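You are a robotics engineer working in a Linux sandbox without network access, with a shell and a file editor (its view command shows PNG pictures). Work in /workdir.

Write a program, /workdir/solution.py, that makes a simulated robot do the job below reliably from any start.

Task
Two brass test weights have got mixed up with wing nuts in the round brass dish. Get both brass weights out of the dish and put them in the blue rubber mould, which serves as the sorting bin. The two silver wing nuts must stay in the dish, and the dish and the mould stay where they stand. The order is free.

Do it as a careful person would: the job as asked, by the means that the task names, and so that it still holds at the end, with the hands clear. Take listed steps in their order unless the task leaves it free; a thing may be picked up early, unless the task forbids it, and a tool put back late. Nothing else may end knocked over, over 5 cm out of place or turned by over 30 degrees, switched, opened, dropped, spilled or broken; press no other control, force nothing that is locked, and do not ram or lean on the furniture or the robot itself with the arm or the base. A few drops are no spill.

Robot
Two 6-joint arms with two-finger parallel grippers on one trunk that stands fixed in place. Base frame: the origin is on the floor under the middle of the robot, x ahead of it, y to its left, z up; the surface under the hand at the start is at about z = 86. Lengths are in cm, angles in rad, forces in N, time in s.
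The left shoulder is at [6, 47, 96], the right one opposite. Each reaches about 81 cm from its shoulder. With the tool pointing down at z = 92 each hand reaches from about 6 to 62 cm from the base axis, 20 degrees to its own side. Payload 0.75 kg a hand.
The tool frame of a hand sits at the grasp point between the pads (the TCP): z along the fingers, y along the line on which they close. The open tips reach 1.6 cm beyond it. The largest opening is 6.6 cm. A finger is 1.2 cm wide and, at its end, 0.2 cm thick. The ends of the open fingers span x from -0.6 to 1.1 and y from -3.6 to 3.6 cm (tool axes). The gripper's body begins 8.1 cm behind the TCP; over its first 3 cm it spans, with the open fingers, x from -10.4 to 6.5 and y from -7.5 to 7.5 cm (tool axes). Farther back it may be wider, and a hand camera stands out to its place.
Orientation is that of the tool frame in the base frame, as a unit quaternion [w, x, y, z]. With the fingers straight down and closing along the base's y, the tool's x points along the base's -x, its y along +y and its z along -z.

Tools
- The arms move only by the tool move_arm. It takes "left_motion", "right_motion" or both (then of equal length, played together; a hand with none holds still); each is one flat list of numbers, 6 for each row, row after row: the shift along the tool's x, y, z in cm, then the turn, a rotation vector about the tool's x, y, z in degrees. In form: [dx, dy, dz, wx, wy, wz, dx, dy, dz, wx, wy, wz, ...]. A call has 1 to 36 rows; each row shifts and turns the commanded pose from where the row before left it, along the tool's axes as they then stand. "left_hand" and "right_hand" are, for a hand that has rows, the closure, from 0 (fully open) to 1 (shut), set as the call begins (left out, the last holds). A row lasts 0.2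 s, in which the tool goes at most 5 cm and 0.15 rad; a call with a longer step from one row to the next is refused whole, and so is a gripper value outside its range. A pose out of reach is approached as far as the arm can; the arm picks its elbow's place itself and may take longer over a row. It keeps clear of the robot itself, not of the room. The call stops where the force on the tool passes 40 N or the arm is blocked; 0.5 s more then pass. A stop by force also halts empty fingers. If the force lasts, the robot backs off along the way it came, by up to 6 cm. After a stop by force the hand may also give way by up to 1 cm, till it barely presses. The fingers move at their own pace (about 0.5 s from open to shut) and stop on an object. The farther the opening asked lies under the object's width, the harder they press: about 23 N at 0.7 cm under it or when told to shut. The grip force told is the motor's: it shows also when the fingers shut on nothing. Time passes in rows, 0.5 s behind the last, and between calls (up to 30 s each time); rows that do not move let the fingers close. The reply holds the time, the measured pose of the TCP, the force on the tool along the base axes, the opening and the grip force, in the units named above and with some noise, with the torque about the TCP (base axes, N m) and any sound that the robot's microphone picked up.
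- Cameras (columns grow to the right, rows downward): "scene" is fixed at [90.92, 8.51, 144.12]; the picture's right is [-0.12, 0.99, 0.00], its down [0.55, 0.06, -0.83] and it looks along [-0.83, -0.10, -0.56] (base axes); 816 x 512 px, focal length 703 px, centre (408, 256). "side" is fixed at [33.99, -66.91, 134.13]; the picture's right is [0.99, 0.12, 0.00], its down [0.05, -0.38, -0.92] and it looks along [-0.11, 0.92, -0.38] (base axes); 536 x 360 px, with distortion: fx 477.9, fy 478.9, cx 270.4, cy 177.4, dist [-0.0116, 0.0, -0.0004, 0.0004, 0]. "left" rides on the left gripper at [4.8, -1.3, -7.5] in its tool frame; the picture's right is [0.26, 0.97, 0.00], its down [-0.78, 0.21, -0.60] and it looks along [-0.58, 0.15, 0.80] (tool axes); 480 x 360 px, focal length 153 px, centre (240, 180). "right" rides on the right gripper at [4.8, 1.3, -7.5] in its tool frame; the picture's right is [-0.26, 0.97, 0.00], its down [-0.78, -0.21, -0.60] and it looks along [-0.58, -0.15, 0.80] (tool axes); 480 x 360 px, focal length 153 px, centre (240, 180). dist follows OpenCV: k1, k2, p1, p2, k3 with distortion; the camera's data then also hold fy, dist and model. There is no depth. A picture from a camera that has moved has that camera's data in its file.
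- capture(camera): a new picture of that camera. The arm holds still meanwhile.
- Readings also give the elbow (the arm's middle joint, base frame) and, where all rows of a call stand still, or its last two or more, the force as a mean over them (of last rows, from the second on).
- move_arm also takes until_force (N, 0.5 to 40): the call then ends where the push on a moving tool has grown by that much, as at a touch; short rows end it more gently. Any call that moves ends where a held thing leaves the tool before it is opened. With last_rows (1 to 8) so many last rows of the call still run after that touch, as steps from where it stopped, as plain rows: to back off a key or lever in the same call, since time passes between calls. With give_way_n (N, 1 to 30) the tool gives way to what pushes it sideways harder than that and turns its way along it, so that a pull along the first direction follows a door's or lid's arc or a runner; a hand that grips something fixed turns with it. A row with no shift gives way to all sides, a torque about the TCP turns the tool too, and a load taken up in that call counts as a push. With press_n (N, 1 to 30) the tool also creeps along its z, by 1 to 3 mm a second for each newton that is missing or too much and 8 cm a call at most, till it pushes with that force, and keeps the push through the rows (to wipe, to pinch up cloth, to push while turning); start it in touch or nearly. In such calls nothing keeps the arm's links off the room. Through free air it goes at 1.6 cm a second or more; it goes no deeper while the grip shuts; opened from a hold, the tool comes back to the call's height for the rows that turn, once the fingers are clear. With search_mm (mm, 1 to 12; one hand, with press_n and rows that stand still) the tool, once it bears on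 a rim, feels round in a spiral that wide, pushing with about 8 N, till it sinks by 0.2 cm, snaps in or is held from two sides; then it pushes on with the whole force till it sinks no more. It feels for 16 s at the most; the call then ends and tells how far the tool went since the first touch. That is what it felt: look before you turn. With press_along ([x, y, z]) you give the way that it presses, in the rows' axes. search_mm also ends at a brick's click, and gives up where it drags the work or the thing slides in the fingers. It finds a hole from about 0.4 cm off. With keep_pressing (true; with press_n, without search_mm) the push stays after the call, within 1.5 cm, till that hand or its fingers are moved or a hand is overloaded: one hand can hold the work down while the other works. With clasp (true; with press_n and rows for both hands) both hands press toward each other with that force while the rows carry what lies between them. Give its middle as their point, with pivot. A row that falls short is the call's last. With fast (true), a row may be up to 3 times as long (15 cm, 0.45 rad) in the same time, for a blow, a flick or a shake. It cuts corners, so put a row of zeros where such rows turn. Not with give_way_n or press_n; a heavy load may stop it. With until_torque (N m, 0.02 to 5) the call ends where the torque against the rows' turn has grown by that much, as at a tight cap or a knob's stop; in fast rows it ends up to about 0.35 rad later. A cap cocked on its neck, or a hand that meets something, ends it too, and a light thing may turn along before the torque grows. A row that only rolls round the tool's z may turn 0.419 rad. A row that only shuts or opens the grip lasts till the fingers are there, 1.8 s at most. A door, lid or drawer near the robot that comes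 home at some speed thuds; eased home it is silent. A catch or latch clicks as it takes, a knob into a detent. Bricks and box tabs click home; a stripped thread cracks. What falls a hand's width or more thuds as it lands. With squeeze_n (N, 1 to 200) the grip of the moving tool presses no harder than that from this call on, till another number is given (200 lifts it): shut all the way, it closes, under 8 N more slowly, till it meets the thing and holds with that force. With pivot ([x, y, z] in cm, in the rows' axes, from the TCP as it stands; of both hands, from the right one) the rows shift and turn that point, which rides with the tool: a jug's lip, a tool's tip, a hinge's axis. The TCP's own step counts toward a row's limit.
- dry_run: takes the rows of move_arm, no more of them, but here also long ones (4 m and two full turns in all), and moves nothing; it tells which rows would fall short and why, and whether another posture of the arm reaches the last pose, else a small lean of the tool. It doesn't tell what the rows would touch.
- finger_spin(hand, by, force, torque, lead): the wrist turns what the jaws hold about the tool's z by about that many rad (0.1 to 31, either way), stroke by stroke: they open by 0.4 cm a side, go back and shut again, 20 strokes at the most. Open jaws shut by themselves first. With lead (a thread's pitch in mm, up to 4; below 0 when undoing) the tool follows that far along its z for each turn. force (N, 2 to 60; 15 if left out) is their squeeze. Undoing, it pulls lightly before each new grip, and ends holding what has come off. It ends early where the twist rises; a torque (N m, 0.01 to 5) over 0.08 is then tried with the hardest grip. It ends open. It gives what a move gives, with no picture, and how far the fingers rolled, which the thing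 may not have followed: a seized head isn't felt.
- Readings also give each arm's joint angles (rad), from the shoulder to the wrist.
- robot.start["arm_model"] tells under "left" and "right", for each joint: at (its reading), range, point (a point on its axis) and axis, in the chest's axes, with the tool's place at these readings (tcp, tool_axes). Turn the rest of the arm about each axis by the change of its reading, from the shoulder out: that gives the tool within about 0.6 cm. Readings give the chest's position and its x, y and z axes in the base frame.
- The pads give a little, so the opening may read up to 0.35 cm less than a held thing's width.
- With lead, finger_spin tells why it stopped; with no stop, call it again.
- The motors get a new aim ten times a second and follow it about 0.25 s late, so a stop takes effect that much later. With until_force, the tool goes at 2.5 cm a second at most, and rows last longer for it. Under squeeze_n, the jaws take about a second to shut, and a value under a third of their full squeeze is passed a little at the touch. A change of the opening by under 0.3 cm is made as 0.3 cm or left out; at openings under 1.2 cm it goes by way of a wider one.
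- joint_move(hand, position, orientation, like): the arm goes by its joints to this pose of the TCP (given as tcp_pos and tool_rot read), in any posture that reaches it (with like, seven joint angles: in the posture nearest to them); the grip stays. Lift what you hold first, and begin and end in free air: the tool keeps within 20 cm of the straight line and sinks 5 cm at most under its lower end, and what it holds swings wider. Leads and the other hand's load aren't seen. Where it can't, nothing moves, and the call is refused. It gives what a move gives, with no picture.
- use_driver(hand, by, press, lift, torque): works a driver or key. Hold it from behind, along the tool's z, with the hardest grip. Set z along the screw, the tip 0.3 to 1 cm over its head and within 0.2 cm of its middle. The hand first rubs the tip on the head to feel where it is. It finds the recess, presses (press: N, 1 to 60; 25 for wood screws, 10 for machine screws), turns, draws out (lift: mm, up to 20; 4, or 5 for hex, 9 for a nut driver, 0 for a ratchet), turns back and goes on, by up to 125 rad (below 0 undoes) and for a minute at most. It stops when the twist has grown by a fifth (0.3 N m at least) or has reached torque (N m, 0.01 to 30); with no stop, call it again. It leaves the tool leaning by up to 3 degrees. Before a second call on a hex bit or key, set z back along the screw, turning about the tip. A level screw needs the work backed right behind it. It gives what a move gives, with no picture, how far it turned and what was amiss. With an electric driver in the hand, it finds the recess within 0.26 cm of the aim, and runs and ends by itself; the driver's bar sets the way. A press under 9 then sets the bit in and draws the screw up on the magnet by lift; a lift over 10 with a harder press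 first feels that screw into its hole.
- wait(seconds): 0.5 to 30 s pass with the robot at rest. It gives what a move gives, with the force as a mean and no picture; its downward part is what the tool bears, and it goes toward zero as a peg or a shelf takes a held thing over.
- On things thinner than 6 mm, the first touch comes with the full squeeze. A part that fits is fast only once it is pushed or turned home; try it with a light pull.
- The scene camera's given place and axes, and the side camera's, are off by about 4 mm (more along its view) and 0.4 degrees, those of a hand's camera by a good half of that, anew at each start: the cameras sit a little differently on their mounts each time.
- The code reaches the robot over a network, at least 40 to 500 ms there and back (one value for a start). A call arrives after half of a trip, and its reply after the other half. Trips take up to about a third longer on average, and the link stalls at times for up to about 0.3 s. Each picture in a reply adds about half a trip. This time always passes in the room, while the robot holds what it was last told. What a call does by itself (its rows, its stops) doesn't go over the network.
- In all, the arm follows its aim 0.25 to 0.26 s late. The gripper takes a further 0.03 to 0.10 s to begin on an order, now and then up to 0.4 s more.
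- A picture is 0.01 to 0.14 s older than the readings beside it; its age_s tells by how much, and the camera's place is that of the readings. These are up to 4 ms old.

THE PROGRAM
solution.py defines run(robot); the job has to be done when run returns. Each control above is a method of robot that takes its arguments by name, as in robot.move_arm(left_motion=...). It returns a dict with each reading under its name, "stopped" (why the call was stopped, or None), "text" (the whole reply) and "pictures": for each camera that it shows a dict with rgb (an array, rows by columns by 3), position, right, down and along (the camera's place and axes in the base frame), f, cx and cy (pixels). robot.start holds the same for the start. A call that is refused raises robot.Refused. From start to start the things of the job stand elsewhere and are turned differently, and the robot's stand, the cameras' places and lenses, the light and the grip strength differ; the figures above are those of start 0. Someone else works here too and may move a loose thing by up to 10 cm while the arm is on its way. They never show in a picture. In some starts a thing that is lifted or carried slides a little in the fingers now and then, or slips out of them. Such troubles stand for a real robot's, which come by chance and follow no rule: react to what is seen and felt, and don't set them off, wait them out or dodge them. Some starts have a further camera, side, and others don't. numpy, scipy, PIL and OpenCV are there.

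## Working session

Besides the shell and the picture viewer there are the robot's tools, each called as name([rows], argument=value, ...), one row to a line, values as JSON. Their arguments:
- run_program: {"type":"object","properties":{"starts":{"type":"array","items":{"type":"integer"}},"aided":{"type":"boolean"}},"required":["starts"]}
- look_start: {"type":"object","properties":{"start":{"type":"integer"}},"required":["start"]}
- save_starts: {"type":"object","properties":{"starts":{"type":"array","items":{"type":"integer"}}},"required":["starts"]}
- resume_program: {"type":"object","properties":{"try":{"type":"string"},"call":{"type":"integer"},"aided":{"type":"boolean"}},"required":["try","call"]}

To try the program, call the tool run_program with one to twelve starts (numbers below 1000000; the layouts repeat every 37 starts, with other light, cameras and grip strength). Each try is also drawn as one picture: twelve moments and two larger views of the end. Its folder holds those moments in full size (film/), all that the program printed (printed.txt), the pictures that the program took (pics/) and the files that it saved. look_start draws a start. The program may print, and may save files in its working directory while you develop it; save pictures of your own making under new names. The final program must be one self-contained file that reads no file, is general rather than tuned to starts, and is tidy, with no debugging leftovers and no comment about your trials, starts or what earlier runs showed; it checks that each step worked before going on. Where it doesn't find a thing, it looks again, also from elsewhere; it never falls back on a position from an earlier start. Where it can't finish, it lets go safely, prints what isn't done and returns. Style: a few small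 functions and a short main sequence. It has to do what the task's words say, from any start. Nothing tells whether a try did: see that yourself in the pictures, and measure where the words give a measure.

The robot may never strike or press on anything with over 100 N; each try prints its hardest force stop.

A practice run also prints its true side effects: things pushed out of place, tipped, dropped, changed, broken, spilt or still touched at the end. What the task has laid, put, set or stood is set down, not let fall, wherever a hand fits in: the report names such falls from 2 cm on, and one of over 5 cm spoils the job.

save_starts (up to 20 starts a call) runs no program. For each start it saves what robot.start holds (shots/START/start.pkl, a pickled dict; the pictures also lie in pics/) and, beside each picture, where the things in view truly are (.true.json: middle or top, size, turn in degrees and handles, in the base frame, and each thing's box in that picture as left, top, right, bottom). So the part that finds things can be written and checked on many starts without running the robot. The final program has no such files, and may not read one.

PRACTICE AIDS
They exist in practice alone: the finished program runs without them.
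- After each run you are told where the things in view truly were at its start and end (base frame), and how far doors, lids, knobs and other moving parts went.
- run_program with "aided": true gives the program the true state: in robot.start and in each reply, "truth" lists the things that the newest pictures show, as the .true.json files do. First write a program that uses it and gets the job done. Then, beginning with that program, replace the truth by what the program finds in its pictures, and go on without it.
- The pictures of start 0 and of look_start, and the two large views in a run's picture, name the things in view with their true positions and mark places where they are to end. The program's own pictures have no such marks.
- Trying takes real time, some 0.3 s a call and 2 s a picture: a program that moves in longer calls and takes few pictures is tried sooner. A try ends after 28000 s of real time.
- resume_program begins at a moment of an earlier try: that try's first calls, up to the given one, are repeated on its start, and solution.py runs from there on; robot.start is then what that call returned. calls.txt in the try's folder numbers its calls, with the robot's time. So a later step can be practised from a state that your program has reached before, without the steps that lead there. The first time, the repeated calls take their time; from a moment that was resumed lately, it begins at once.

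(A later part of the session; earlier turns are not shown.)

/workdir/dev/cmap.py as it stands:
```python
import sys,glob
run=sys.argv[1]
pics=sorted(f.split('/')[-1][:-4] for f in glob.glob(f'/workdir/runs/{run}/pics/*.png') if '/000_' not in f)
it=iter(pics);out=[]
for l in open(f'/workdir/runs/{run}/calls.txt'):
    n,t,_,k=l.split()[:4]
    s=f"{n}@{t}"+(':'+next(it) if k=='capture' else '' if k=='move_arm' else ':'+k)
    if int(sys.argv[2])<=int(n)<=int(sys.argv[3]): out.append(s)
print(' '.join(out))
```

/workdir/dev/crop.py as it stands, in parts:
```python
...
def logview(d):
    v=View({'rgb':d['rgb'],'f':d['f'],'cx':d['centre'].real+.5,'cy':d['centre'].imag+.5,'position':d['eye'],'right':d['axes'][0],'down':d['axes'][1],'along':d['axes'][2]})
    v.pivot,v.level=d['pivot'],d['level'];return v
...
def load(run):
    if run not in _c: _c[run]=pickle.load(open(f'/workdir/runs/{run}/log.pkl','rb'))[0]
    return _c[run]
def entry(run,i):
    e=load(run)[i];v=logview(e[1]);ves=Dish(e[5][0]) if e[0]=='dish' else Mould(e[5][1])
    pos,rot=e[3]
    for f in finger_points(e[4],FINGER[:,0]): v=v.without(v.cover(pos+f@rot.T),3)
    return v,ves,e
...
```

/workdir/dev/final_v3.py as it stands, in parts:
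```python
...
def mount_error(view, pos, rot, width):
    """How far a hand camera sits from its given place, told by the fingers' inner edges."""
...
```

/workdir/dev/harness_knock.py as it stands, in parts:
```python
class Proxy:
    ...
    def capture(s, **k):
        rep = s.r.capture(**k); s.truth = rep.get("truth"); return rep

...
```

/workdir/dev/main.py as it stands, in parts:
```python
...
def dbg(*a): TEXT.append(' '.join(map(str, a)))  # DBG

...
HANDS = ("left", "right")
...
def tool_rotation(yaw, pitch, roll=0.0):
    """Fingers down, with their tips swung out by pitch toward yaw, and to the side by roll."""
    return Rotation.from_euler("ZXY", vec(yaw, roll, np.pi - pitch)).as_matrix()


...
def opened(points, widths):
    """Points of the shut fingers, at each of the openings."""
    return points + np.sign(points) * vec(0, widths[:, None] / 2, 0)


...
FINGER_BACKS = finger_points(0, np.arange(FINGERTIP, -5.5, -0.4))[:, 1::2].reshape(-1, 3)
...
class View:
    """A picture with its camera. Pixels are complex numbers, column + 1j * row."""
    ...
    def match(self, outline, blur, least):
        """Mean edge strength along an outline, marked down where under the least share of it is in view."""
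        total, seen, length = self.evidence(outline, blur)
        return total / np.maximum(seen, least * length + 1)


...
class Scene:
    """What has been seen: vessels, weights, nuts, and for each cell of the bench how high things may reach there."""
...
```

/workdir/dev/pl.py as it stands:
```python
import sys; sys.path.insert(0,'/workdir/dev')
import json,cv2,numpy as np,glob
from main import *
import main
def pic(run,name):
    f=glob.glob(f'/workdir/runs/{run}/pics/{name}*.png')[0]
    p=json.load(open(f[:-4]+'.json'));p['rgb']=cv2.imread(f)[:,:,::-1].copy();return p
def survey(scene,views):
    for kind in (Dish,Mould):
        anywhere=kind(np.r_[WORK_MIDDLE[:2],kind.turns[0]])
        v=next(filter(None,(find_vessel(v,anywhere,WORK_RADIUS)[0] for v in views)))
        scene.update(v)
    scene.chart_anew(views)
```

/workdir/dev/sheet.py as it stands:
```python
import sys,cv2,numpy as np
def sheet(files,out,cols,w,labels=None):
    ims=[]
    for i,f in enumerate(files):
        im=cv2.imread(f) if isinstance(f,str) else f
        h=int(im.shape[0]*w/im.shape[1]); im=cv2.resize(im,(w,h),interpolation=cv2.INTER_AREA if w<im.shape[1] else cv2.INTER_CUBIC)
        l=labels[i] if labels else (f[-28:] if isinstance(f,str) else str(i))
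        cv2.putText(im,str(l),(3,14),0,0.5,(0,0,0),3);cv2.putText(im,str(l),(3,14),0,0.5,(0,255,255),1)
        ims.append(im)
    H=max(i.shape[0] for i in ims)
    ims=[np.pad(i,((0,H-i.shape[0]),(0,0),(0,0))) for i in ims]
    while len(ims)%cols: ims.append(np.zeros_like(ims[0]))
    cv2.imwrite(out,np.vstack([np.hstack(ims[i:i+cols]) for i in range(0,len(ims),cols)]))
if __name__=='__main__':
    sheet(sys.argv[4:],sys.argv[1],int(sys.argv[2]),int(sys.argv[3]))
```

View /workdir/dev/a.png

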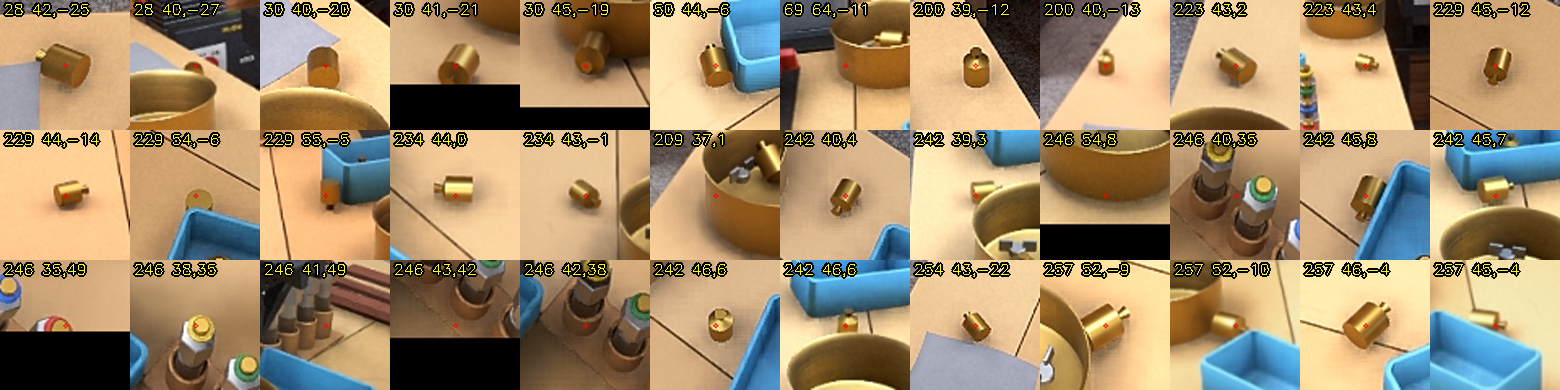

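```bash
cd /workdir && cp dev/main.py solution.py && cat >> solution.py <<'E'


import json
def _pic(f):
    p = json.load(open(f + '.json')); p['rgb'] = cv2.imread(f + '.png')[:, :, ::-1].copy(); return p
_init = Scene.__init__
def init(self):
    _init(self)
    self.first_views = [View(_pic('/workdir/runs/044_start254/pics/' + n)) for n in ('004_scene', '005_side')]
Scene.__init__ = init
E
python3 -c "compile(open('/workdir/solution.py').read(),'s','exec')"
```

```text
(no output)
```

resume_program(try="044_start254", call=30)

```text
start 254: the program ran to its end; ended at 1070 s after 494 calls; force stops 0; side effects: brass sieve was pushed out of place; picture: runs/047_start254/film.png
truly, at the start (base frame, cm): middle test weight middle [63.3, -5.1, 88.0], turned 5.0 degrees; soap mould middle [49.9, 10.9, 88.5], turned -43.0 degrees; large test weight middle [58.7, -9.5, 88.2], turned 5.0 degrees; vice crank middle [32.4, -56.1, 94.3], turned to 0.0 degrees (shut 0.0, open 360.0); bench vice jaw middle [43.7, -55.1, 94.3], slid to 0.0 (shut 0.0, open 5.6); mounting block middle [47.4, -78.8, 87.5], turned 19.0 degrees; diesel generator fuel cock middle [26.7, -79.1, 82.0], turned to -0.0 degrees (shut 0.0, open 90.0); diesel injector middle [41.7, 29.1, 92.5], turned 5.0 degrees; diesel generator tank lid middle [13.4, -91.5, 94.7], turned to -0.0 degrees (shut 0.0, open 100.0); diesel injector middle [41.3, 33.1, 92.5], turned 5.0 degrees; mounting block middle [55.4, -78.1, 87.5], turned 12.0 degrees; diesel injector middle [40.9, 37.1, 92.5], turned 5.0 degrees; injector rack middle [41.1, 35.1, 88.0], turned 5.0 degrees; diesel injector middle [40.6, 41.0, 92.5], turned 5.0 degrees; diesel generator ignition switch middle [17.1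, -65.5, 69.5], turned to 0.0 degrees (shut 0.0, open 70.0); brass union middle [64.6, -91.3, 90.2], turned 5.0 degrees
truly, at the end (base frame, cm): middle test weight middle [59.9, -15.3, 87.5], turned -165.0 degrees; soap mould middle [49.9, 10.8, 88.5], turned -43.0 degrees; large test weight middle [51.4, 7.5, 87.8], turned 139.0 degrees; diesel injector middle [41.3, 33.1, 92.5], turned 5.0 degrees; diesel injector middle [40.9, 37.1, 92.5], turned 5.0 degrees; diesel injector middle [41.7, 29.1, 92.5], turned 5.0 degrees; diesel injector middle [40.6, 41.0, 92.5], turned 5.0 degrees; injector rack middle [41.1, 35.1, 88.0], turned 5.0 degrees; vice crank middle [32.4, -56.1, 94.3], turned to 0.0 degrees (shut 0.0, open 360.0); workshop rag middle [45.3, -31.5, 86.1], its own corners [[39.0, -41.4, 86.1], [53.6, -39.5, 86.1], [51.4, -22.0, 86.1], [36.8, -23.9, 86.2]], 100% lying open; bench vice jaw middle [43.7, -55.1, 94.3], slid to 0.0 (shut 0.0, open 5.6); rusty pipe nipple middle [38.3, 54.7, 87.3], turned 95.0 degrees; rusty coach bolt middle [37.3, 60.3, 86.9], turned 95.0 degrees; wing nut middle [53.5, -11.4, 87.2], turned 19.0 degrees; rusty hinge strap middle [37.2, 66.9, 86.4], turned 95.0 degrees; wing nut middle [58.4, -17.9, 87.2], turned 0.0 degrees
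truly, parts that move: vice crank turns from 0 (shut) to 360 (open) degrees: 0 at the start, 0 to 0 on the way, 0 at the end; bench vice jaw slides from 0 (shut) to 56 (open) mm: 0 at the start, 0 to 0 on the way, 0 at the end; diesel generator fuel cock turns from 0 (shut) to 90 (open) degrees: -0 at the start, -0 to -0 on the way, -0 at the end; diesel generator tank lid turns from 0 (shut) to 100 (open) degrees: -0 at the start, -0 to -0 on the way, -0 at the end; diesel generator ignition switch turns from 0 (shut) to 70 (open) degrees: 0 at the start, 0 to 0 on the way, 0 at the end; blow booth door turns from 0 (shut) to 105 (open) degrees: 0 at the start, 0 to 0 on the way, 0 at the end; injector tester pump lever turns from 0 (shut) to 40 (open) degrees: -0 at the start, -0 to -0 on the way, -0 at the end; battery charger switch turns from 0 (shut) to 70 (open) degrees: -0 at the start, -0 to -0 on the way, -0 at the end
Looking again: the mould is no longer where it was.
Looking again: the right hand is blocked on its way down.
Looking again: the weight slipped out.
Looking again: the right hand is blocked on its way down.
Looking again: the right hand is blocked on its way down.
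Looking again: the fingers did not get round the weight.
Looking again: the right hand is blocked on its way down.
Looking again: the right hand is blocked on its way down.
Looking again: the right hand is blocked on its way down.
Looking again: the right hand is blocked on its way down.
Looking again: the right hand is blocked on its way down.
Looking again: the right hand is blocked on its way down.
Looking again: the right hand is blocked on its way down.
Looking again: the right hand is blocked on its way down.
Looking again: the right hand is blocked on its way down.
Looking again: the right hand is blocked on its way down.
Looking again: the small weight is no longer where it was.
Looking again: the right hand is blocked on its way down.
Looking again: the right hand is blocked on its way down.
Looking again: the small weight is no longer where it was.
The large weight is in the mould.
The small weight is not seen in the mould.
A wing nut is not seen lying in the dish as before.
The dish is not back where it stood.
```

```bash
cd /workdir && grep -v "found\|      err\|      dish\|      mould\|handover\|      track" runs/047_start254/dbg.txt | sed 's/ -> .*//' | cut -c1-170 | grep -v "at +6.5\|at +3.0\|   hold" | head -120
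```

```text
  inspect dish [62.04 -7.91 86.4 ] right 0.0 missing ['large', 'small']
  inspect mould [50.69 10.29 86.5 ] left 0.0 missing ['large']
  inspect None [ 43.28 -21.81  86.  ] right 0.0 missing ['large']
TRIP large [ 42.58 -20.79  87.29] [-0.8  0.6 -0. ]
    trip left to None cost 25.8: [ 19.  57. -18.] [1.33 0.81 0.64] gap 0.33 tall 0.0 stretch 59.2 bend 0.36 pos [ 42.04 -19.91  88.13]
    trip right to None cost 9.8: [108. -33.  -0.] [1.55 0.99 0.61] gap 0.64 tall 0.0 stretch 43.3 bend 0.97 pos [ 41.47 -19.98  87.62]
    ROUTE right None [25.8, 9.8]
    trip right to None cost 9.5: [109. -32.   0.] [1.55 0.98 0.69] gap 0.70 tall 0.0 stretch 42.1 bend 0.96 pos [ 40.92 -21.07  87.69]
    at +1.0: [ 40.95 -21.22  88.84] stretch 42.29 t 111.8
    at +0.0: [ 41.06 -21.26  88.16] stretch 42.05 t 115.8
    at +0.0: [ 41.06 -21.28  88.16] stretch 42.03 t 119.6
    miss [-0.05 -0.03  0.39]
    gripped 2.48 span 2.65 held [ 0.86 -0.05  1.37] [-0.88  0.06 -0.47]
    set down right at None cost 6.9: [-4. 49.] [ 1.2   1.36 -0.27  2.09] gap 0.56 tall 0.0 stretch 58.2 bend 0.60 pos [49.87 11.78 90.93]
    set down right at None cost 7.5: [-7. 51.] [ 1.2   1.42 -0.15  2.08] gap 0.44 tall 0.0 stretch 58.3 bend 0.57 pos [50.34 11.9  90.93]
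SETBACK the mould is no longer where it was
    set down right at None cost 6.8: [-5. 49.] [1.2  1.27 1.45 0.55] gap 0.54 tall 0.0 stretch 58.0 bend 0.60 pos [51.88  9.71 90.85]
    set down right at None cost 6.8: [-6. 50.] [ 1.2   1.36  1.92 -0.06] gap 0.52 tall 0.0 stretch 58.2 bend 0.57 pos [52.36  9.86 90.94]
    set down right at None cost 7.4: [-7. 51.] [ 1.2   1.44  1.98 -0.03] gap 0.47 tall 0.0 stretch 58.3 bend 0.56 pos [52.31  9.91 90.9 ]
    at +1.0: [52.32  9.86 91.89] stretch 57.89 t 152.7
    at +0.0: [52.5  10.04 91.44] stretch 58.41 t 156.9
    release at [52.9  10.72 90.02] [0.12 0.12 0.99] fall 2.05
  inspect mould [50.8  10.63 86.5 ] right 0.0 missing []
  inspect mould [50.94 10.84 86.5 ] left -0.9 missing ['large']
TRIP small [64.46 -5.79 87.5 ] [-0. -0.  1.]
    trip right to None cost 18.5: [-26.  56.   1.] [ 1.17 -1.    0.38] gap 0.20 tall 0.0 stretch 56.9 bend 0.44 pos [64.03 -5.86 90.37]
    trip right to [39.  0. 86.] cost 11.2: [-17.  46.   1.] [0.91 1.78 0.37] gap 0.24 tall 0.0 stretch 58.5 bend 0.74 pos [64.29 -5.91 90.49]
    trip left to None cost 1.0: [-5.  6. -0.] [1.7  1.76 0.41] gap 2.75 tall 0.0 stretch 56.6 bend 1.34 pos [39.12 -0.27 90.04]
    trip right to None cost 13.3: [-6. 39. -0.] [ 1.7  -1.    0.42] gap 2.71 tall 0.0 stretch 45.1 bend 0.40 pos [38.84 -0.16 90.09]
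    ROUTE right [39.  0. 86.] [169.7, 18.5, 18.2]
    trip right to [39.  0. 86.] cost 10.1: [-8. 45.  1.] [0.92 1.69 0.38] gap 0.28 tall 0.0 stretch 57.2 bend 0.49 pos [63.99 -5.51 90.49]
SETBACK the right hand is blocked on its way down
  inspect dish [61.97 -8.   86.4 ] right 0.9 missing ['small']
TRIP small [63.66 -5.28 87.51] [ 0. -0.  1.]
    trip right to None cost 20.3: [-28.  54.   0.] [ 0.99 -1.    0.41] gap 0.22 tall 0.0 stretch 57.1 bend 0.53 pos [63.27 -5.33 90.42]
    trip right to [39.  0. 86.] cost 14.3: [-18.  45.  -1.] [0.98 1.73 0.39] gap 0.48 tall 0.0 stretch 58.4 bend 0.80 pos [63.52 -5.42 90.49]
    trip left to None cost 1.1: [-3.  6. -0.] [1.68 1.7  0.4 ] gap 2.75 tall 0.0 stretch 56.6 bend 1.34 pos [39.12 -0.28 90.04]
    trip right to None cost 12.0: [27. 40.  1.] [1.68 0.97 0.5 ] gap 2.70 tall 0.0 stretch 45.3 bend 0.43 pos [38.88 -0.19 90.08]
    ROUTE right None [118.9, 20.3, 21.4]
    trip right to None cost 20.9: [-28.  55.   1.] [ 1.06 -1.    0.42] gap 0.16 tall 0.0 stretch 57.0 bend 0.50 pos [63.62 -5.82 90.28]
    at +1.0: [63.63 -5.97 91.12] stretch 56.99 t 259.6
      hidden
    at +0.0: [63.83 -6.02 90.43] stretch 57.04 t 263.3
      hidden
    at +0.0: [63.79 -5.99 90.29] stretch 57.00 t 267.1
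      hidden
    miss [ 0.11 -0.16  0.04]
    gripped 0.52 span 0.92 held [2.22 0.17 1.96] [-0.81  0.   -0.59]
    set down right at None cost 4.3: [-5. 50.] [ 1.2   1.04 -2.15  1.84] gap 0.68 tall 0.0 stretch 57.7 bend 0.57 pos [48.4  12.43 91.67]
    STOP 57.42810816341185 stopped in row 4 (right hand): the held thing left the tool; the commanded pose is now the measured one [1.3, 1.9, 2.2] 274.3
SETBACK the weight slipped out
  inspect dish [62.04 -8.25 86.4 ] right 0.9 missing ['small']
  inspect mould [50.63 10.7  86.5 ] left 0.9 missing ['small']
  inspect dish [61.33 -7.82 86.4 ] right -0.9 missing ['small']
TRIP small [ 63.95 -11.61  87.5 ] [-0.22  0.98 -0.  ]
    trip right to [39.  0. 86.] cost 41.8: [ 46.  14. -28.] [0.95 0.94 1.33] gap -0.23 tall 0.0 stretch 58.8 bend 1.01 other nut 0.78 pos [ 63.59 -10.61  88.6 ]
    trip left to None cost 2.1: [-48.  10.   0.] [1.58 1.01 0.52] gap 0.72 tall 0.0 stretch 56.9 bend 1.32 pos [38.79 -0.91 88.05]
    trip right to None cost 14.7: [23. 39.  1.] [1.7  0.82 0.99] gap 1.02 tall 0.0 stretch 45.5 bend 0.44 pos [38.83 -0.91 88.45]
    ROUTE right [39.  0. 86.] [407.2, 65.2, 49.8]
    trip right to [39.  0. 86.] cost 53.7: [ 42.  17. -27.] [0.91 0.76 1.32] gap -0.29 tall 0.0 stretch 58.9 bend 0.96 pos [ 63.79 -10.46  88.68]
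    at +1.0: [ 63.35 -10.17  89.47] stretch 58.30 t 337.3
      hidden
SETBACK the right hand is blocked on its way down
  inspect dish [62.22 -8.47 86.4 ] right 0.0 missing ['small']
TRIP small [ 64.05 -11.65  87.51] [-0.15  0.99  0.  ]
    trip right to [39.  0. 86.] cost 44.4: [ 44.  16. -27.] [0.95 0.88 1.32] gap -0.23 tall 0.0 stretch 58.8 bend 0.97 pos [ 63.67 -10.7   88.68]
    trip left to None cost 2.1: [-61.   9.   1.] [1.62 1.01 0.42] gap 0.67 tall 0.0 stretch 57.2 bend 1.35 pos [38.6  -0.77 88.03]
    trip right to None cost 19.5: [ 8. 34.  1.] [1.68 0.79 0.89] gap 1.00 tall 0.0 stretch 45.7 bend 0.47 pos [38.63 -0.79 88.43]
    ROUTE right [39.  0. 86.] [414.9, 65.3, 52.4]
    trip right to [39.  0. 86.] cost 51.4: [ 52.  14. -28.] [0.96 0.76 1.26] gap -0.24 tall 0.0 stretch 58.9 bend 0.98 other nut 0.69 pos [ 64.08 -10.82  88.64]
    at +1.0: [ 63.7  -10.61  89.52] stretch 58.26 t 381.9
      hidden
SETBACK the right hand is blocked on its way down
  inspect dish [62.16 -9.24 86.4 ] right -0.9 missing ['small']
TRIP small [ 63.95 -12.82  87.5 ] [-0.25  0.97 -0.  ]
    trip right to [39.  0. 86.] cost 41.9: [ 64.   0. -31.] [0.86 0.85 1.35] gap -0.29 tall 0.0 stretch 59.0 bend 1.06 other nut 0.60 pos [ 63.31 -11.52  88.41]
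    trip left to None cost 1.7: [28.  5. -1.] [1.63 1.05 0.36] gap 0.69 tall 0.0 stretch 56.7 bend 1.35 pos [38.59  0.23 87.98]
    trip right to None cost 13.7: [-86. -27.   3.] [1.7  0.89 0.63] gap 0.48 tall 0.0 stretch 58.1 bend 1.55 pos [39.47 -0.35 87.65]
    ROUTE right [39.  0. 86.] [495.3, 63.4, 49.6]
    trip right to [39.  0. 86.] cost 49.8: [ 72.  -3. -30.] [0.74 0.67 1.35] gap -0.39 tall 0.0 stretch 59.0 bend 1.08 other nut 0.24 pos [ 63.42 -11.61  88.6 ]
    at +1.0: [ 63.34 -11.29  89.98] stretch 58.52 t 431.1
      hidden
    at +0.0: [ 63.17 -11.01  89.34] stretch 59.49 t 435.7
    at +0.0: [ 62.2  -11.57  89.26] stretch 59.54 t 439.8
      hidden
    miss [0.7  0.14 0.55]
SETBACK the fingers did not get round the weight
  inspect dish [ 59.22 -10.58  86.4 ] right 0.9 missing ['small']
TRIP small [ 60.9  -13.37  87.5 ] [-0.18  0.98  0.  ]
    trip right to None cost 38.2: [ 62.  -2. -27.] [0.98 1.   1.31] gap -0.04 tall 0.0 stretch 58.3 bend 1.09 other nut 0.16 pos [ 60.44 -12.02  88.25]
    trip right to [39.  0. 86.] cost 25.3: [ 58.   1. -26.] [0.99 1.   1.29] gap 0.01 tall 0.0 stretch 58.3 bend 1.09 other nut 0.21 pos [ 60.51 -12.09  88.32]
    trip left to None cost 1.9: [-53.   8.   2.] [1.67 1.02 0.41] gap 0.66 tall 0.0 stretch 57.0 bend 1.33 pos [38.7  -0.81 88.03]
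    trip right to None cost 17.0: [105. -33.  -0.] [1.65 0.97 0.44] gap 0.56 tall 0.0 stretch 55.3 bend 1.29 pos [37.78  0.23 87.54]
    ROUTE right [39.  0. 86.] [375.0, 38.2, 33.2]
    trip right to [39.  0. 86.] cost 20.6: [ 56.   5. -21.] [1.01 1.04 1.07] gap -0.00 tall 0.0 stretch 58.2 bend 1.15 other nut 0.27 pos [ 60.6  -12.82  88.27]
    at +1.0: [ 60.64 -12.23  89.87] stretch 57.68 t 485.7
SETBACK the right hand is blocked on its way down
  inspect dish [ 58.85 -10.63  86.4 ] right 0.0 missing ['small']
TRIP small [ 60.3  -13.81  87.5 ] [-0.17  0.99 -0.  ]
    trip right to None cost 30.3: [ 68. -10. -25.] [1.09 0.77 1.03] gap 0.04 tall 0.0 stretch 58.4 bend 1.19 one nut 0.63 pos [ 59.68 -12.6   88.35]
    trip right to [39.  0. 86.] cost 19.5: [ 67.  -5. -23.] [0.95 0.98 1.17] gap 0.03 tall 0.0 stretch 58.4 bend 1.18 one nut 0.62 pos [ 59.78 -12.57  88.25]
    trip left to None cost 2.5: [-80.   8.   3.] [1.7  1.   0.45] gap 0.64 tall 0.0 stretch 57.3 bend 1.38 pos [38.31 -0.59 88.05]
    trip right to None cost 18.2: [-11.  37.  -0.] [1.56 0.73 1.13] gap 1.22 tall 0.0 stretch 45.1 bend 0.41 pos [38.45 -0.51 88.63]
    ROUTE right [39.  0. 86.] [351.0, 30.3, 28.0]
    trip right to [39.  0. 86.] cost 19.1: [ 67.  -5. -23.] [0.97 0.94 0.96] gap 0.01 tall 0.0 stretch 58.4 bend 1.18 pos [ 59.88 -12.99  88.2 ]
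    at +1.0: [ 59.72 -13.05  89.56] stretch 57.77 t 530.6
SETBACK the right hand is blocked on its way down
  inspect dish [ 58.53 -11.45  86.4 ] right -0.9 missing ['small']
TRIP small [ 60.14 -14.26  87.5 ] [-0.17  0.99 -0.  ]
    trip right to None cost 34.1: [ 69. -10. -24.] [1.08 0.77 0.89] gap 0.18 tall 0.0 stretch 58.2 bend 1.18 pos [ 59.54 -13.2   88.37]
    trip right to [39.  0. 86.] cost 13.9: [-109.   12.   23.] [ 0.99  0.89 -0.05] gap -0.00 tall 0.0 stretch 58.4 bend 1.21 one nut 0.70 pos [ 59.69 -13.97  88.38]
    trip left to None cost 2.6: [97.  0. -4.] [1.65 1.   0.5 ] gap 0.66 tall 0.0 stretch 57.1 bend 1.38 pos [39.84  0.85 88.  ]
    trip right to None cost 17.1: [-11.  37.  -5.] [1.7  0.74 0.9 ] gap 0.88 tall 0.0 stretch 46.7 bend 0.46 pos [39.25  0.4  88.47]
    ROUTE right [39.  0. 86.] [368.4, 34.1, 22.6]
    trip right to [39.  0. 86.] cost 20.6: [-109.   12.   24.] [ 0.91  0.74 -0.2 ] gap -0.15 tall 0.0 stretch 58.6 bend 1.17 one nut 0.65 pos [ 59.87 -13.91  88.38]
    at +1.0: [ 59.61 -14.23  89.2 ] stretch 57.48 t 574.1
SETBACK the right hand is blocked on its way down
  inspect dish [ 58.09 -11.46  86.4 ] right 0.9 missing ['small']
TRIP small [ 59.99 -14.43  87.49] [-0.2   0.98  0.  ]
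    trip right to None cost 30.4: [ 72. -13. -24.] [1.2  0.7  0.81] gap 0.17 tall 0.0 stretch 58.3 bend 1.18 one nut 0.66 pos [ 59.35 -13.41  88.39]
```

```bash
cd /workdir && python3 dev/cmap.py 047_start254 150 290 | tr ' ' '\n' | grep right | tr '\n' ' '; sed -n 1,40p dev/crop.py
```

```text
# crops of logged looks round their vessel
import sys,pickle,numpy as np,cv2
sys.path.insert(0,'/workdir/dev')
from main import *
from sheet import sheet
def logview(d):
    v=View({'rgb':d['rgb'],'f':d['f'],'cx':d['centre'].real+.5,'cy':d['centre'].imag+.5,'position':d['eye'],'right':d['axes'][0],'down':d['axes'][1],'along':d['axes'][2]})
    v.pivot,v.level=d['pivot'],d['level'];return v
_c={}
def load(run):
    if run not in _c: _c[run]=pickle.load(open(f'/workdir/runs/{run}/log.pkl','rb'))[0]
    return _c[run]
def entry(run,i):
    e=load(run)[i];v=logview(e[1]);ves=Dish(e[5][0]) if e[0]=='dish' else Mould(e[5][1])
    pos,rot=e[3]
    for f in finger_points(e[4],FINGER[:,0]): v=v.without(v.cover(pos+f@rot.T),3)
    return v,ves,e
def crop(v,pts,size=420,outl=(),pad=6):
    px=v.project(pts);x0,x1,y0,y1=px.real.min()-pad,px.real.max()+pad,px.imag.min()-pad,px.imag.max()+pad
    x0,y0=max(x0,0),max(y0,0);x1,y1=min(x1,v.rgb.shape[1]),min(y1,v.rgb.shape[0])
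    s=max(x1-x0,y1-y0);k=size/s
    M=np.array([[k,0,-k*x0],[0,k,-k*y0]])
    im=cv2.warpAffine(v.rgb[:,:,::-1].copy(),M,(size,size),flags=cv2.INTER_CUBIC)
    for o,col in outl:
        p,n,l=v.trace(o)
        for q,w in zip(p.ravel(),l.ravel()):
            if w>0: cv2.circle(im,(int(k*(q.real-x0)),int(k*(q.imag-y0))),1,col,-1)
    return im
def wout(w,v,col=(0,0,255)): return w.outline(np.r_[w.middle,w.axis][None],v.eye),col
if __name__=='__main__':
    ims=[];L=[]
    for a in sys.argv[2:]:
        run,idx=a.split(':')
        for i in map(int,idx.split(',')):
            v,ves,e=entry(run,i);ims.append(crop(v,ves.hull()));L.append(f'{run} {i}')
    sheet(ims,'/workdir/dev/a.png',int(sys.argv[1]),420,L)Traceback (most recent call last):
  File "/workdir/dev/cmap.py", line 7, in <module>
    s=f"{n}@{t}"+(':'+next(it) if k=='capture' else '' if k=='move_arm' else ':'+k)
                      ~~~~^^^^
StopIteration
```

```bash
cd /workdir/dev && cat > t53.py <<'E'
from crop import *
R='047_start254'
L=load(R);ims=[];lab=[]
for i,e in enumerate(L):
    if e[0]=='dish' and i>22 and e[3][0][2]<93 and len(ims)<12:
        v,ves,e=entry(R,i)
        ims.append(v.rgb[:260,90:390,::-1].copy());lab.append(f"{i} z{e[3][0][2]:.1f}")
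sheet(ims,'a.png',4,400,lab)
E
python3 t53.py
```

```text
(no output)
```

View /workdir/dev/a.png

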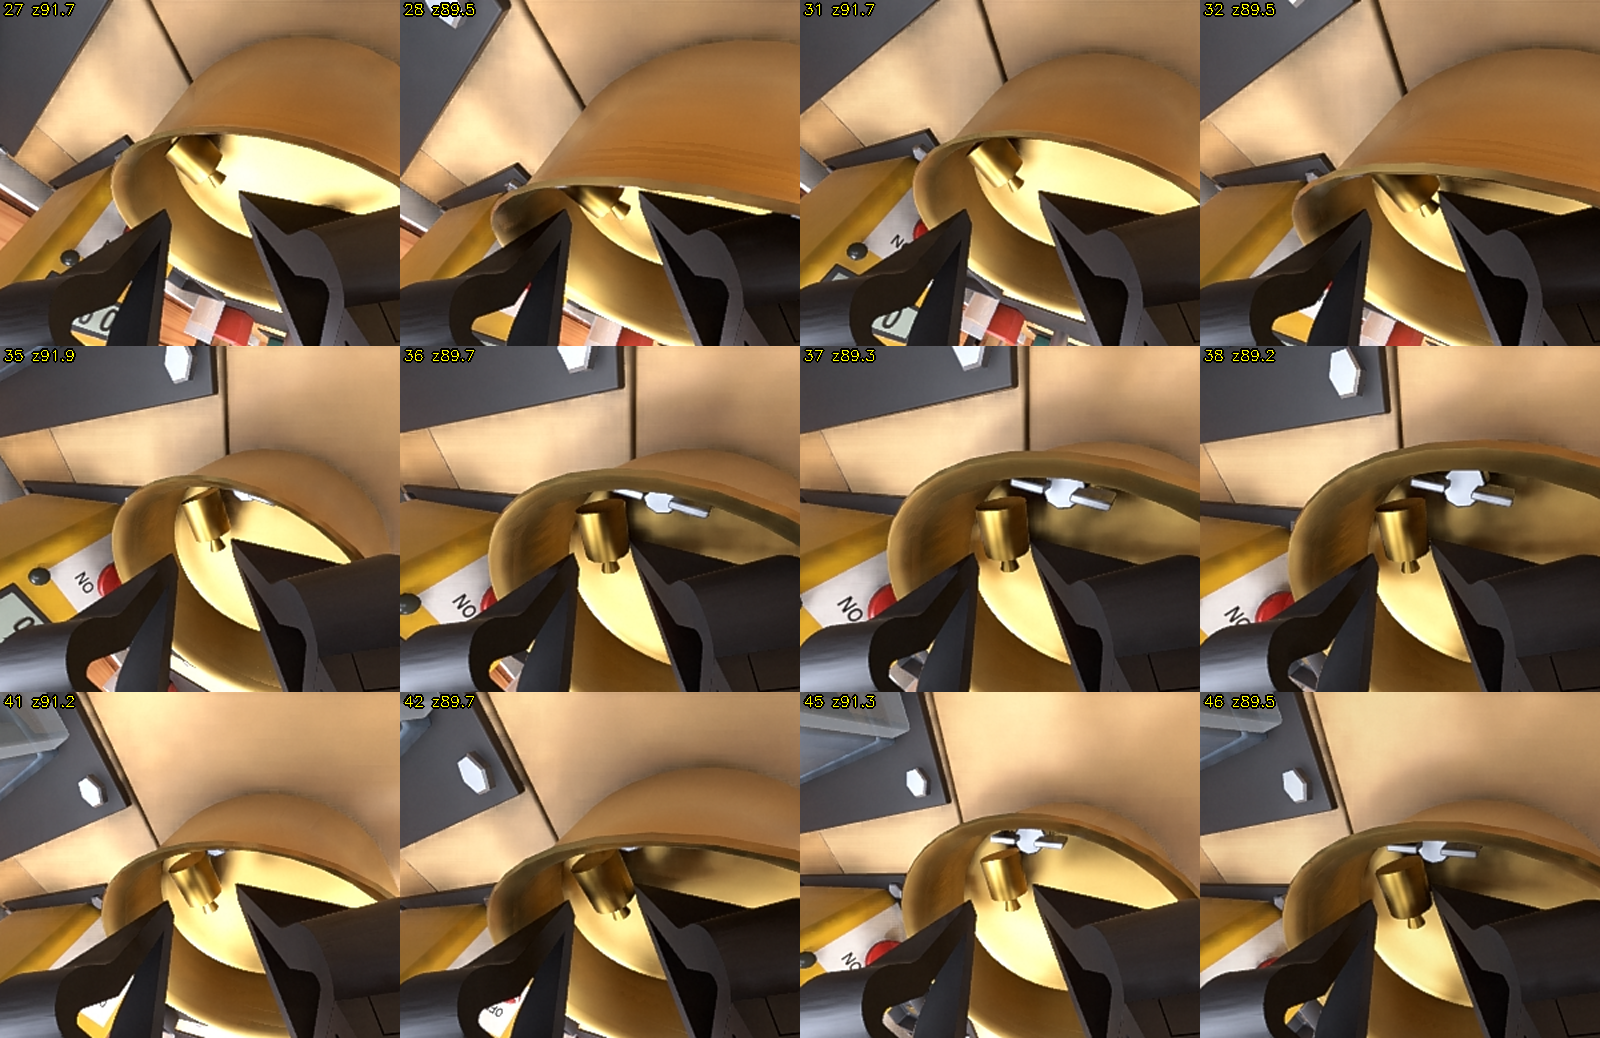

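```bash
cd /workdir && python3 - <<'E'
import re,sys
sys.path.insert(0,'dev')
from main import *
for R in ('047_start254','046_start257'):
  L=open(f'runs/{R}/dbg.txt').read().split('\n')
  trip=None;errs=[]
  for l in L:
    m=re.match(r'\s+trip (\w+) to .* cost ([\d.]+): \[(.*?)\] \[(.*?)\] gap (\S+).*?pos \[(.*?)\]',l)
    if m: trip=m
    if 'at +1.0' in l: errs=[]
    if l.strip().startswith('err'): errs.append(l.strip()[4:])
    if ('blocked' in l or 'miss [' in l) and trip:
        a=np.radians(np.fromstring(trip[3],sep=' '));b=np.fromstring(trip[4],sep=' ');pos=np.fromstring(trip[6],sep=' ')
        sh=np.array([6,-47 if trip[1]=='right' else 47])
        rot=tool_rotation(np.arctan2(*(pos[:2]-sh)[::-1])+a[0],a[1],a[2])
        tips=pos+opened(FINGER_BACKS,np.array([2.3+b[0]]))@rot.T
        print(np.degrees(a),b,'gap',trip[5],'tip over floor %.2f'%(tips[...,2].min()-86.4),errs[:2],errs[-1:],l[:30])
E
```

```text
[109. -32.   0.] [1.55 0.98 0.69] gap 0.70 tip over floor -0.09 ['[0.03 0.01 0.25]', '[0.05 0.03 0.24]'] ['[0.03 0.07 0.25]']     miss [-0.05 -0.03  0.39]
[-8. 45.  1.] [0.92 1.69 0.38] gap 0.28 tip over floor 2.33 ['[-0.14 -0.02 -0.19]', '[-0.15 -0.07 -0.41]'] ['[0.22 0.35 1.6 ]'] SETBACK the right hand is bloc
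[-28.  55.   1.] [ 1.06 -1.    0.42] gap 0.16 tip over floor 2.23 ['[ 0.15 -0.19  0.23]', '[ 0.17 -0.19  0.22]'] ['[ 0.11 -0.16  0.04]']     miss [ 0.11 -0.16  0.04]
[ 42.  17. -27.] [0.91 0.76 1.32] gap -0.29 tip over floor -0.12 ['[-0.06  0.36  0.91]', '[0.03 0.35 0.88]'] ['[0.03 0.35 0.88]'] SETBACK the right hand is bloc
[ 52.  14. -28.] [0.96 0.76 1.26] gap -0.24 tip over floor -0.17 ['[0.1  0.21 0.95]', '[0.29 0.24 0.92]'] ['[0.29 0.24 0.92]'] SETBACK the right hand is bloc
[ 72.  -3. -30.] [0.74 0.67 1.35] gap -0.39 tip over floor -0.05 ['[ 0.77 -0.84  0.66]', '[ 0.75 -0.85  0.64]'] ['[0.14 0.05 0.66]']     miss [0.7  0.14 0.55]
[ 56.   5. -21.] [1.01 1.04 1.07] gap -0.00 tip over floor -0.35 ['[0.11 0.47 1.1 ]', '[0.07 0.42 1.07]'] ['[0.07 0.42 1.07]'] SETBACK the right hand is bloc
[ 67.  -5. -23.] [0.97 0.94 0.96] gap 0.01 tip over floor -0.39 ['[-0.05  0.24  1.  ]', '[0.02 0.28 0.99]'] ['[0.02 0.28 0.99]'] SETBACK the right hand is bloc
[-109.   12.   24.] [ 0.91  0.74 -0.2 ] gap -0.15 tip over floor -0.35 ['[-0.02  0.32  0.92]', '[-0.01  0.31  0.88]'] ['[-0.01  0.31  0.88]'] SETBACK the right hand is bloc
[-109.   11.   24.] [ 1.01  0.86 -0.07] gap 0.02 tip over floor -0.25 ['[-0.05  0.32  0.84]', '[-0.03  0.32  0.81]'] ['[-0.03  0.32  0.81]'] SETBACK the right hand is bloc
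[ 71. -14. -24.] [1.05 0.59 0.61] gap 0.25 tip over floor -0.18 ['[-0.01  0.11  1.  ]', '[0.09 0.14 0.99]'] ['[0.09 0.14 0.99]'] SETBACK the right hand is bloc
[ 66.  -3. -18.] [1.29 0.88 0.6 ] gap 0.18 tip over floor -0.10 ['[0.37 0.3  0.88]', '[0.13 0.16 0.87]'] ['[0.13 0.16 0.87]'] SETBACK the right hand is bloc
[-109.   10.   20.] [1.05 0.84 0.06] gap 0.14 tip over floor -0.28 ['[0.01 0.15 0.78]', '[0.19 0.21 0.79]'] ['[0.19 0.21 0.79]'] SETBACK the right hand is bloc
[ 67.  -0. -17.] [1.1  0.95 0.73] gap 0.21 tip over floor -0.09 ['[-0.    0.05  0.79]', '[0.14 0.11 0.78]'] ['[0.14 0.11 0.78]'] SETBACK the right hand is bloc
[-109.    9.   21.] [ 1.08  0.85 -0.14] gap 0.08 tip over floor -0.35 ['[-0.09  0.33  0.83]', '[0.   0.33 0.83]'] ['[0.   0.33 0.83]'] SETBACK the right hand is bloc
[-108.   15.   23.] [1.12 0.75 0.09] gap 0.19 tip over floor -0.24 ['[-0.02  0.1   0.91]', '[0.21 0.19 0.91]'] ['[0.21 0.19 0.91]'] SETBACK the right hand is bloc
[-20.  26. -15.] [0.97 0.98 0.47] gap -0.12 tip over floor -0.38 ['[-0.02  0.1   0.91]', '[0.21 0.19 0.91]'] ['[-0.06  0.69  1.17]'] SETBACK the right hand is bloc
[ 83.  -0. -17.] [0.98 0.79 1.18] gap 0.21 tip over floor -0.02 ['[0.03 0.19 0.78]', '[0.08 0.21 0.76]'] ['[0.08 0.21 0.76]'] SETBACK the right hand is bloc
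[  8.  13. -27.] [0.96 0.74 1.23] gap 0.05 tip over floor -0.17 ['[-0.29  0.33  0.52]', '[-0.26  0.32  0.5 ]'] ['[-0.01  0.18  0.41]']     miss [0.03 0.15 0.37]
[-74.  39.   5.] [0.95 0.79 0.53] gap 0.13 tip over floor 0.20 ['[-0.03  0.23  1.07]', '[-0.07  0.22  0.97]'] ['[-0.07  0.22  0.97]'] SETBACK the right hand is bloc
[ 11.  13. -26.] [0.99 0.78 1.19] gap 0.11 tip over floor -0.18 ['[-0.25  0.35  0.53]', '[-0.13  0.33  0.56]'] ['[-0.08  0.42  0.49]']     miss [0.05 0.35 0.36]
[ 93. -34.  -7.] [1.59 0.98 0.47] gap 0.67 tip over floor -0.14 ['[0.11 0.07 0.21]', '[0.06 0.05 0.18]'] ['[0.06 0.05 0.18]']     miss [0.02 0.02 0.23]
[ 98. -34.  -4.] [1.65 0.93 0.47] gap 0.56 tip over floor -0.25 ['[0.08 0.03 0.3 ]', '[0.09 0.03 0.13]'] ['[0.09 0.03 0.13]']     miss [0.09 0.02 0.01]
```

```bash
cd /workdir && awk '$2>520 && $2<545' runs/047_start254/calls.txt; grep -n -B14 -A12 "t 530.6" runs/047_start254/dbg.txt | cut -c1-150; grep -n "SETBACK the right hand is bloc" runs/047_start254/dbg.txt | head -1
```

```text
269 522.8 s move_arm
270 523.2 s capture
271 526.1 s move_arm
272 526.4 s capture
273 528.2 s move_arm
274 529.5 s move_arm
275 530.6 s move_arm
276 530.9 s capture
277 532.5 s move_arm
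278 533.8 s move_arm
279 536.5 s move_arm
280 539.0 s move_arm
281 542.5 s move_arm
282 542.8 s capture
283 543.4 s capture
338-      err [-0.06 -0.08  0.  ]
339-    at +6.5: [ 57.22 -13.04  94.24] stretch 57.26 t 522.8
340-      dish [ 58.31 -10.42] level 0.94 [-3.1 -2.1] score 1.05
341-      found [0.67, 0.67] one nut [ 58.9  -15.87  87.25] [ 1.   -0.07 -0.  ]
342-      found [0.4] other nut [62.54 -7.89 87.25] [-0.73  0.68  0.  ]
343-      track small by [ 0.02  0.06 -0.1 ] axis [-0.16  0.99  0.04] score 0.69
344-    trip right to [39.  0. 86.] cost 19.1: [ 67.  -5. -23.] [0.97 0.94 0.96] gap 0.01 tall 0.0 stretch 58.4 bend 1.18 pos [ 59.88 -12.99  88.2 ] -
345-      err [0.13 0.19 0.14]
346-    at +3.0: [ 58.86 -12.96  91.11] stretch 57.67 t 526.1
347-      dish [ 58.62 -10.58] level 1.09 [-4.8 -3.3] score 0.95
348-      track small by [-0.13  0.08  0.13] axis [-0.14  0.99  0.02] score 0.74
349-      err [-0.09  0.33  0.89]
350-      err [0.15 0.22 0.47]
351-      err [0.04 0.07 0.3 ]
352:    at +1.0: [ 59.72 -13.05  89.56] stretch 57.77 t 530.6
353-      dish [ 58.34 -10.75] level 1.03 [-4.7 -4. ] score 0.90
354-      track small by [ 0.03 -0.01  0.12] axis [-0.16  0.99  0.01] score 0.79
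355-      err [-0.05  0.24  1.  ]
356-      err [0.02 0.28 0.99]
357-SETBACK the right hand is blocked on its way down
358-      err [ 0.03 -0.04 -0.4 ]
359-    at +6.5: [ 57.32 -13.36  95.01] stretch 57.32 t 536.5
360-      dish [ 58.53 -11.45] level 0.06 [-0.  0.] score 1.00
361-      mould [50.63 10.7   2.37] level 0.12 [0.2 0.1] score 0.89
362-  inspect dish [ 58.53 -11.45  86.4 ] right -0.9 missing ['small']
363-      dish [ 57.99 -10.83] level 0.81 [-2.7 -1.8] score 0.97
364-      found [0.7, 0.7] one nut [ 58.74 -16.2   87.25] [ 1.   -0.04  0.  ]
114:SETBACK the right hand is blocked on its way down
```

```bash
cd /workdir && cat > solution.py <<'E'
import numpy as np
def run(robot):
    def show(r,t): print(t, r["right_tcp_pos"], r["right_wrist_force"], r["right_gripper_width"], r["stopped"])
    def look():
        r=robot.capture(camera="right")
        print([(t["name"],t["centre"],t.get("tilt")) for t in r["truth"] if "weight" in t["name"] or "dish" in t["name"]])
    show(robot.start,"start"); look()
    show(robot.move_arm(right_motion=[0]*18,right_hand=1.0),"shut"); look()
    show(robot.move_arm(right_motion=[0,0,-1,0,0,0]*7),"up"); look()
E
```

```text
(no output)
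```

resume_program(try="047_start254", call=278, aided=true)

```text
start 254: the program ran to its end; ended at 540 s after 5 calls; force stops 0; side effects: weights on the floor; brass sieve was pushed out of place; wing nuts was pushed out of place; wing nuts is still touched; picture: runs/048_start254/film.png
truly, at the start (base frame, cm): middle test weight middle [63.3, -5.1, 88.0], turned 5.0 degrees; soap mould middle [49.9, 10.9, 88.5], turned -43.0 degrees; large test weight middle [58.7, -9.5, 88.2], turned 5.0 degrees; vice crank middle [32.4, -56.1, 94.3], turned to 0.0 degrees (shut 0.0, open 360.0); bench vice jaw middle [43.7, -55.1, 94.3], slid to 0.0 (shut 0.0, open 5.6); mounting block middle [47.4, -78.8, 87.5], turned 19.0 degrees; diesel generator fuel cock middle [26.7, -79.1, 82.0], turned to -0.0 degrees (shut 0.0, open 90.0); diesel injector middle [41.7, 29.1, 92.5], turned 5.0 degrees; diesel generator tank lid middle [13.4, -91.5, 94.7], turned to -0.0 degrees (shut 0.0, open 100.0); diesel injector middle [41.3, 33.1, 92.5], turned 5.0 degrees; mounting block middle [55.4, -78.1, 87.5], turned 12.0 degrees; diesel injector middle [40.9, 37.1, 92.5], turned 5.0 degrees; injector rack middle [41.1, 35.1, 88.0], turned 5.0 degrees; diesel injector middle [40.6, 41.0, 92.5], turned 5.0 degrees; diesel generator ignition switch middle [17.1, -65.5, 69.5], turned to 0.0 degrees (shut 0.0, open 70.0); brass union middle [64.6, -91.3, 90.2], turned 5.0 degrees
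truly, at the end (base frame, cm): middle test weight middle [95.9, -35.6, 1.1], turned 173.0 degrees; soap mould middle [51.1, 13.8, 88.5], turned -46.0 degrees; large test weight middle [42.0, -21.0, 87.3], turned 58.0 degrees; wing nut middle [57.8, -13.7, 87.8], turned 100.0 degrees; brass dish middle [55.8, -11.9, 88.9], turned 18.0 degrees; wing nut middle [51.6, -12.8, 87.2], turned 15.0 degrees; battery charger switch middle [69.9, -6.5, 90.5], turned to -0.0 degrees (shut 0.0, open 70.0); workshop rag middle [45.3, -31.5, 86.1], its own corners [[39.0, -41.4, 86.1], [53.6, -39.5, 86.1], [51.4, -22.0, 86.1], [36.8, -23.9, 86.3]], 100% lying open; blow booth door middle [66.4, -32.1, 97.7], turned to 0.0 degrees (shut 0.0, open 105.0); diesel injector middle [41.3, 33.1, 92.5], turned 5.0 degrees; diesel injector middle [40.9, 37.1, 92.5], turned 5.0 degrees; diesel injector middle [41.7, 29.1, 92.5], turned 5.0 degrees; diesel injector middle [40.6, 41.0, 92.5], turned 5.0 degrees; injector rack middle [41.1, 35.1, 88.0], turned 5.0 degrees; rusty pipe nipple middle [38.3, 54.7, 87.3], turned 95.0 degrees; rusty coach bolt middle [37.3, 60.3, 86.9], turned 95.0 degrees
truly, parts that move: vice crank turns from 0 (shut) to 360 (open) degrees: 0 at the start, 0 to 0 on the way, 0 at the end; bench vice jaw slides from 0 (shut) to 56 (open) mm: 0 at the start, 0 to 0 on the way, 0 at the end; diesel generator fuel cock turns from 0 (shut) to 90 (open) degrees: -0 at the start, -0 to -0 on the way, -0 at the end; diesel generator tank lid turns from 0 (shut) to 100 (open) degrees: -0 at the start, -0 to -0 on the way, -0 at the end; diesel generator ignition switch turns from 0 (shut) to 70 (open) degrees: 0 at the start, 0 to 0 on the way, 0 at the end; blow booth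 door turns from 0 (shut) to 105 (open) degrees: 0 at the start, 0 to 0 on the way, 0 at the end; injector tester pump lever turns from 0 (shut) to 40 (open) degrees: -0 at the start, -0 to -0 on the way, -0 at the end; battery charger switch turns from 0 (shut) to 70 (open) degrees: -0 at the start, -0 to -0 on the way, -0 at the end
start [59.4, -12.67, 88.39] [-21.9, -11.3, 17.8] 3.12 None
[('middle test weight', [95.9, -35.6, 1.1], 90), ('large test weight', [42.0, -21.0, 87.3], 90), ('brass dish', [57.1, -10.4, 88.9], 0)]
shut [59.69, -12.99, 88.49] [-26.4, -15.0, 16.0] 0.88 None
[('middle test weight', [95.9, -35.6, 1.1], 90), ('large test weight', [42.0, -21.0, 87.3], 90), ('brass dish', [57.5, -10.4, 88.9], 0)]
up [57.35, -14.26, 89.32] [26.3, 17.7, -0.6] 0.18 None
[('middle test weight', [95.9, -35.6, 1.1], 90), ('large test weight', [42.0, -21.0, 87.3], 90), ('brass dish', [55.8, -11.9, 88.9], 0)]
```

```bash
cd /workdir && cp dev/final_v3.py solution.py; ls runs/047_start254/film; grep "at +1.0" runs/047_start254/dbg.txt | awk '{print $NF}' | tr '\n' ' '; cd dev; python3 - <<'E'
from pl import *
from crop import load,entry
R='047_start254'
import pickle
for R in ('047_start254','046_start257'):
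  L=load(R)
  for i in (0,1,2,5,10,20,25):
    e=L[i];d=e[1]
    from crop import logview
    v=logview(d)
    print(R,i,e[2],round(e[4],2),mount_error(v,*e[3],e[4]))
E
```

```text
00_0s.png
01_56s.png
02_90s.png
03_144s.png
04_245s.png
05_350s.png
06_526s.png
07_620s.png
08_719s.png
09_817s.png
10_908s.png
11_1070s.png
111.8 152.7 259.6 337.3 381.9 431.1 485.7 530.6 574.1 622.4 669.5 716.9 761.3 806.0 847.1 893.7 1015.4 1060.4 047_start254 0 right 6.6 [ 0.02 -0.17 -0.58]
047_start254 1 left 6.6 [ 0.03  0.06 -0.05]
047_start254 2 right 6.6 [-0.08 -0.13 -0.78]
047_start254 5 right 4.1 [ 0.01 -0.17 -0.39]
047_start254 10 right 2.48 [-0.31 -0.22  0.1 ]
047_start254 20 right 1.9 [-0.14 -0.22 -0.17]
047_start254 25 right 6.6 [ 0.04 -0.18 -0.5 ]
046_start257 0 right 6.59 [-0.36 -0.3  -0.26]
046_start257 1 left 6.6 [0.09 0.02 0.2 ]
046_start257 2 right 3.19 [-0.27 -0.29 -0.21]
046_start257 5 right 3.14 [-0.32 -0.25 -0.08]
046_start257 10 right 4.3 [-0.36 -0.29 -0.1 ]
046_start257 20 right 3.7 [-0.3  -0.28 -0.11]
046_start257 25 right 3.89 [-0.34 -0.31  0.03]
```

```bash
cd /workdir/dev; cat > t54.py <<'E'
from pl import *
from crop import load,logview
import os
for R in sorted(os.path.basename(r) for r in glob.glob('/workdir/runs/03[23]_*') if os.path.exists(r+'/log.pkl'))[:14]:
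  L=load(R)
  for h in HANDS:
    E=[e for e in L if e[2]==h][:8]
    M=np.array([mount_error(logview(e[1]),*e[3],e[4]) for e in E])
    if len(M): print(R,h,len(M),'zero',(M==0).all(1).sum(),'median',np.median(M,0),'z',M[:,2])
E
python3 t54.py
```

```text
(no output)
```

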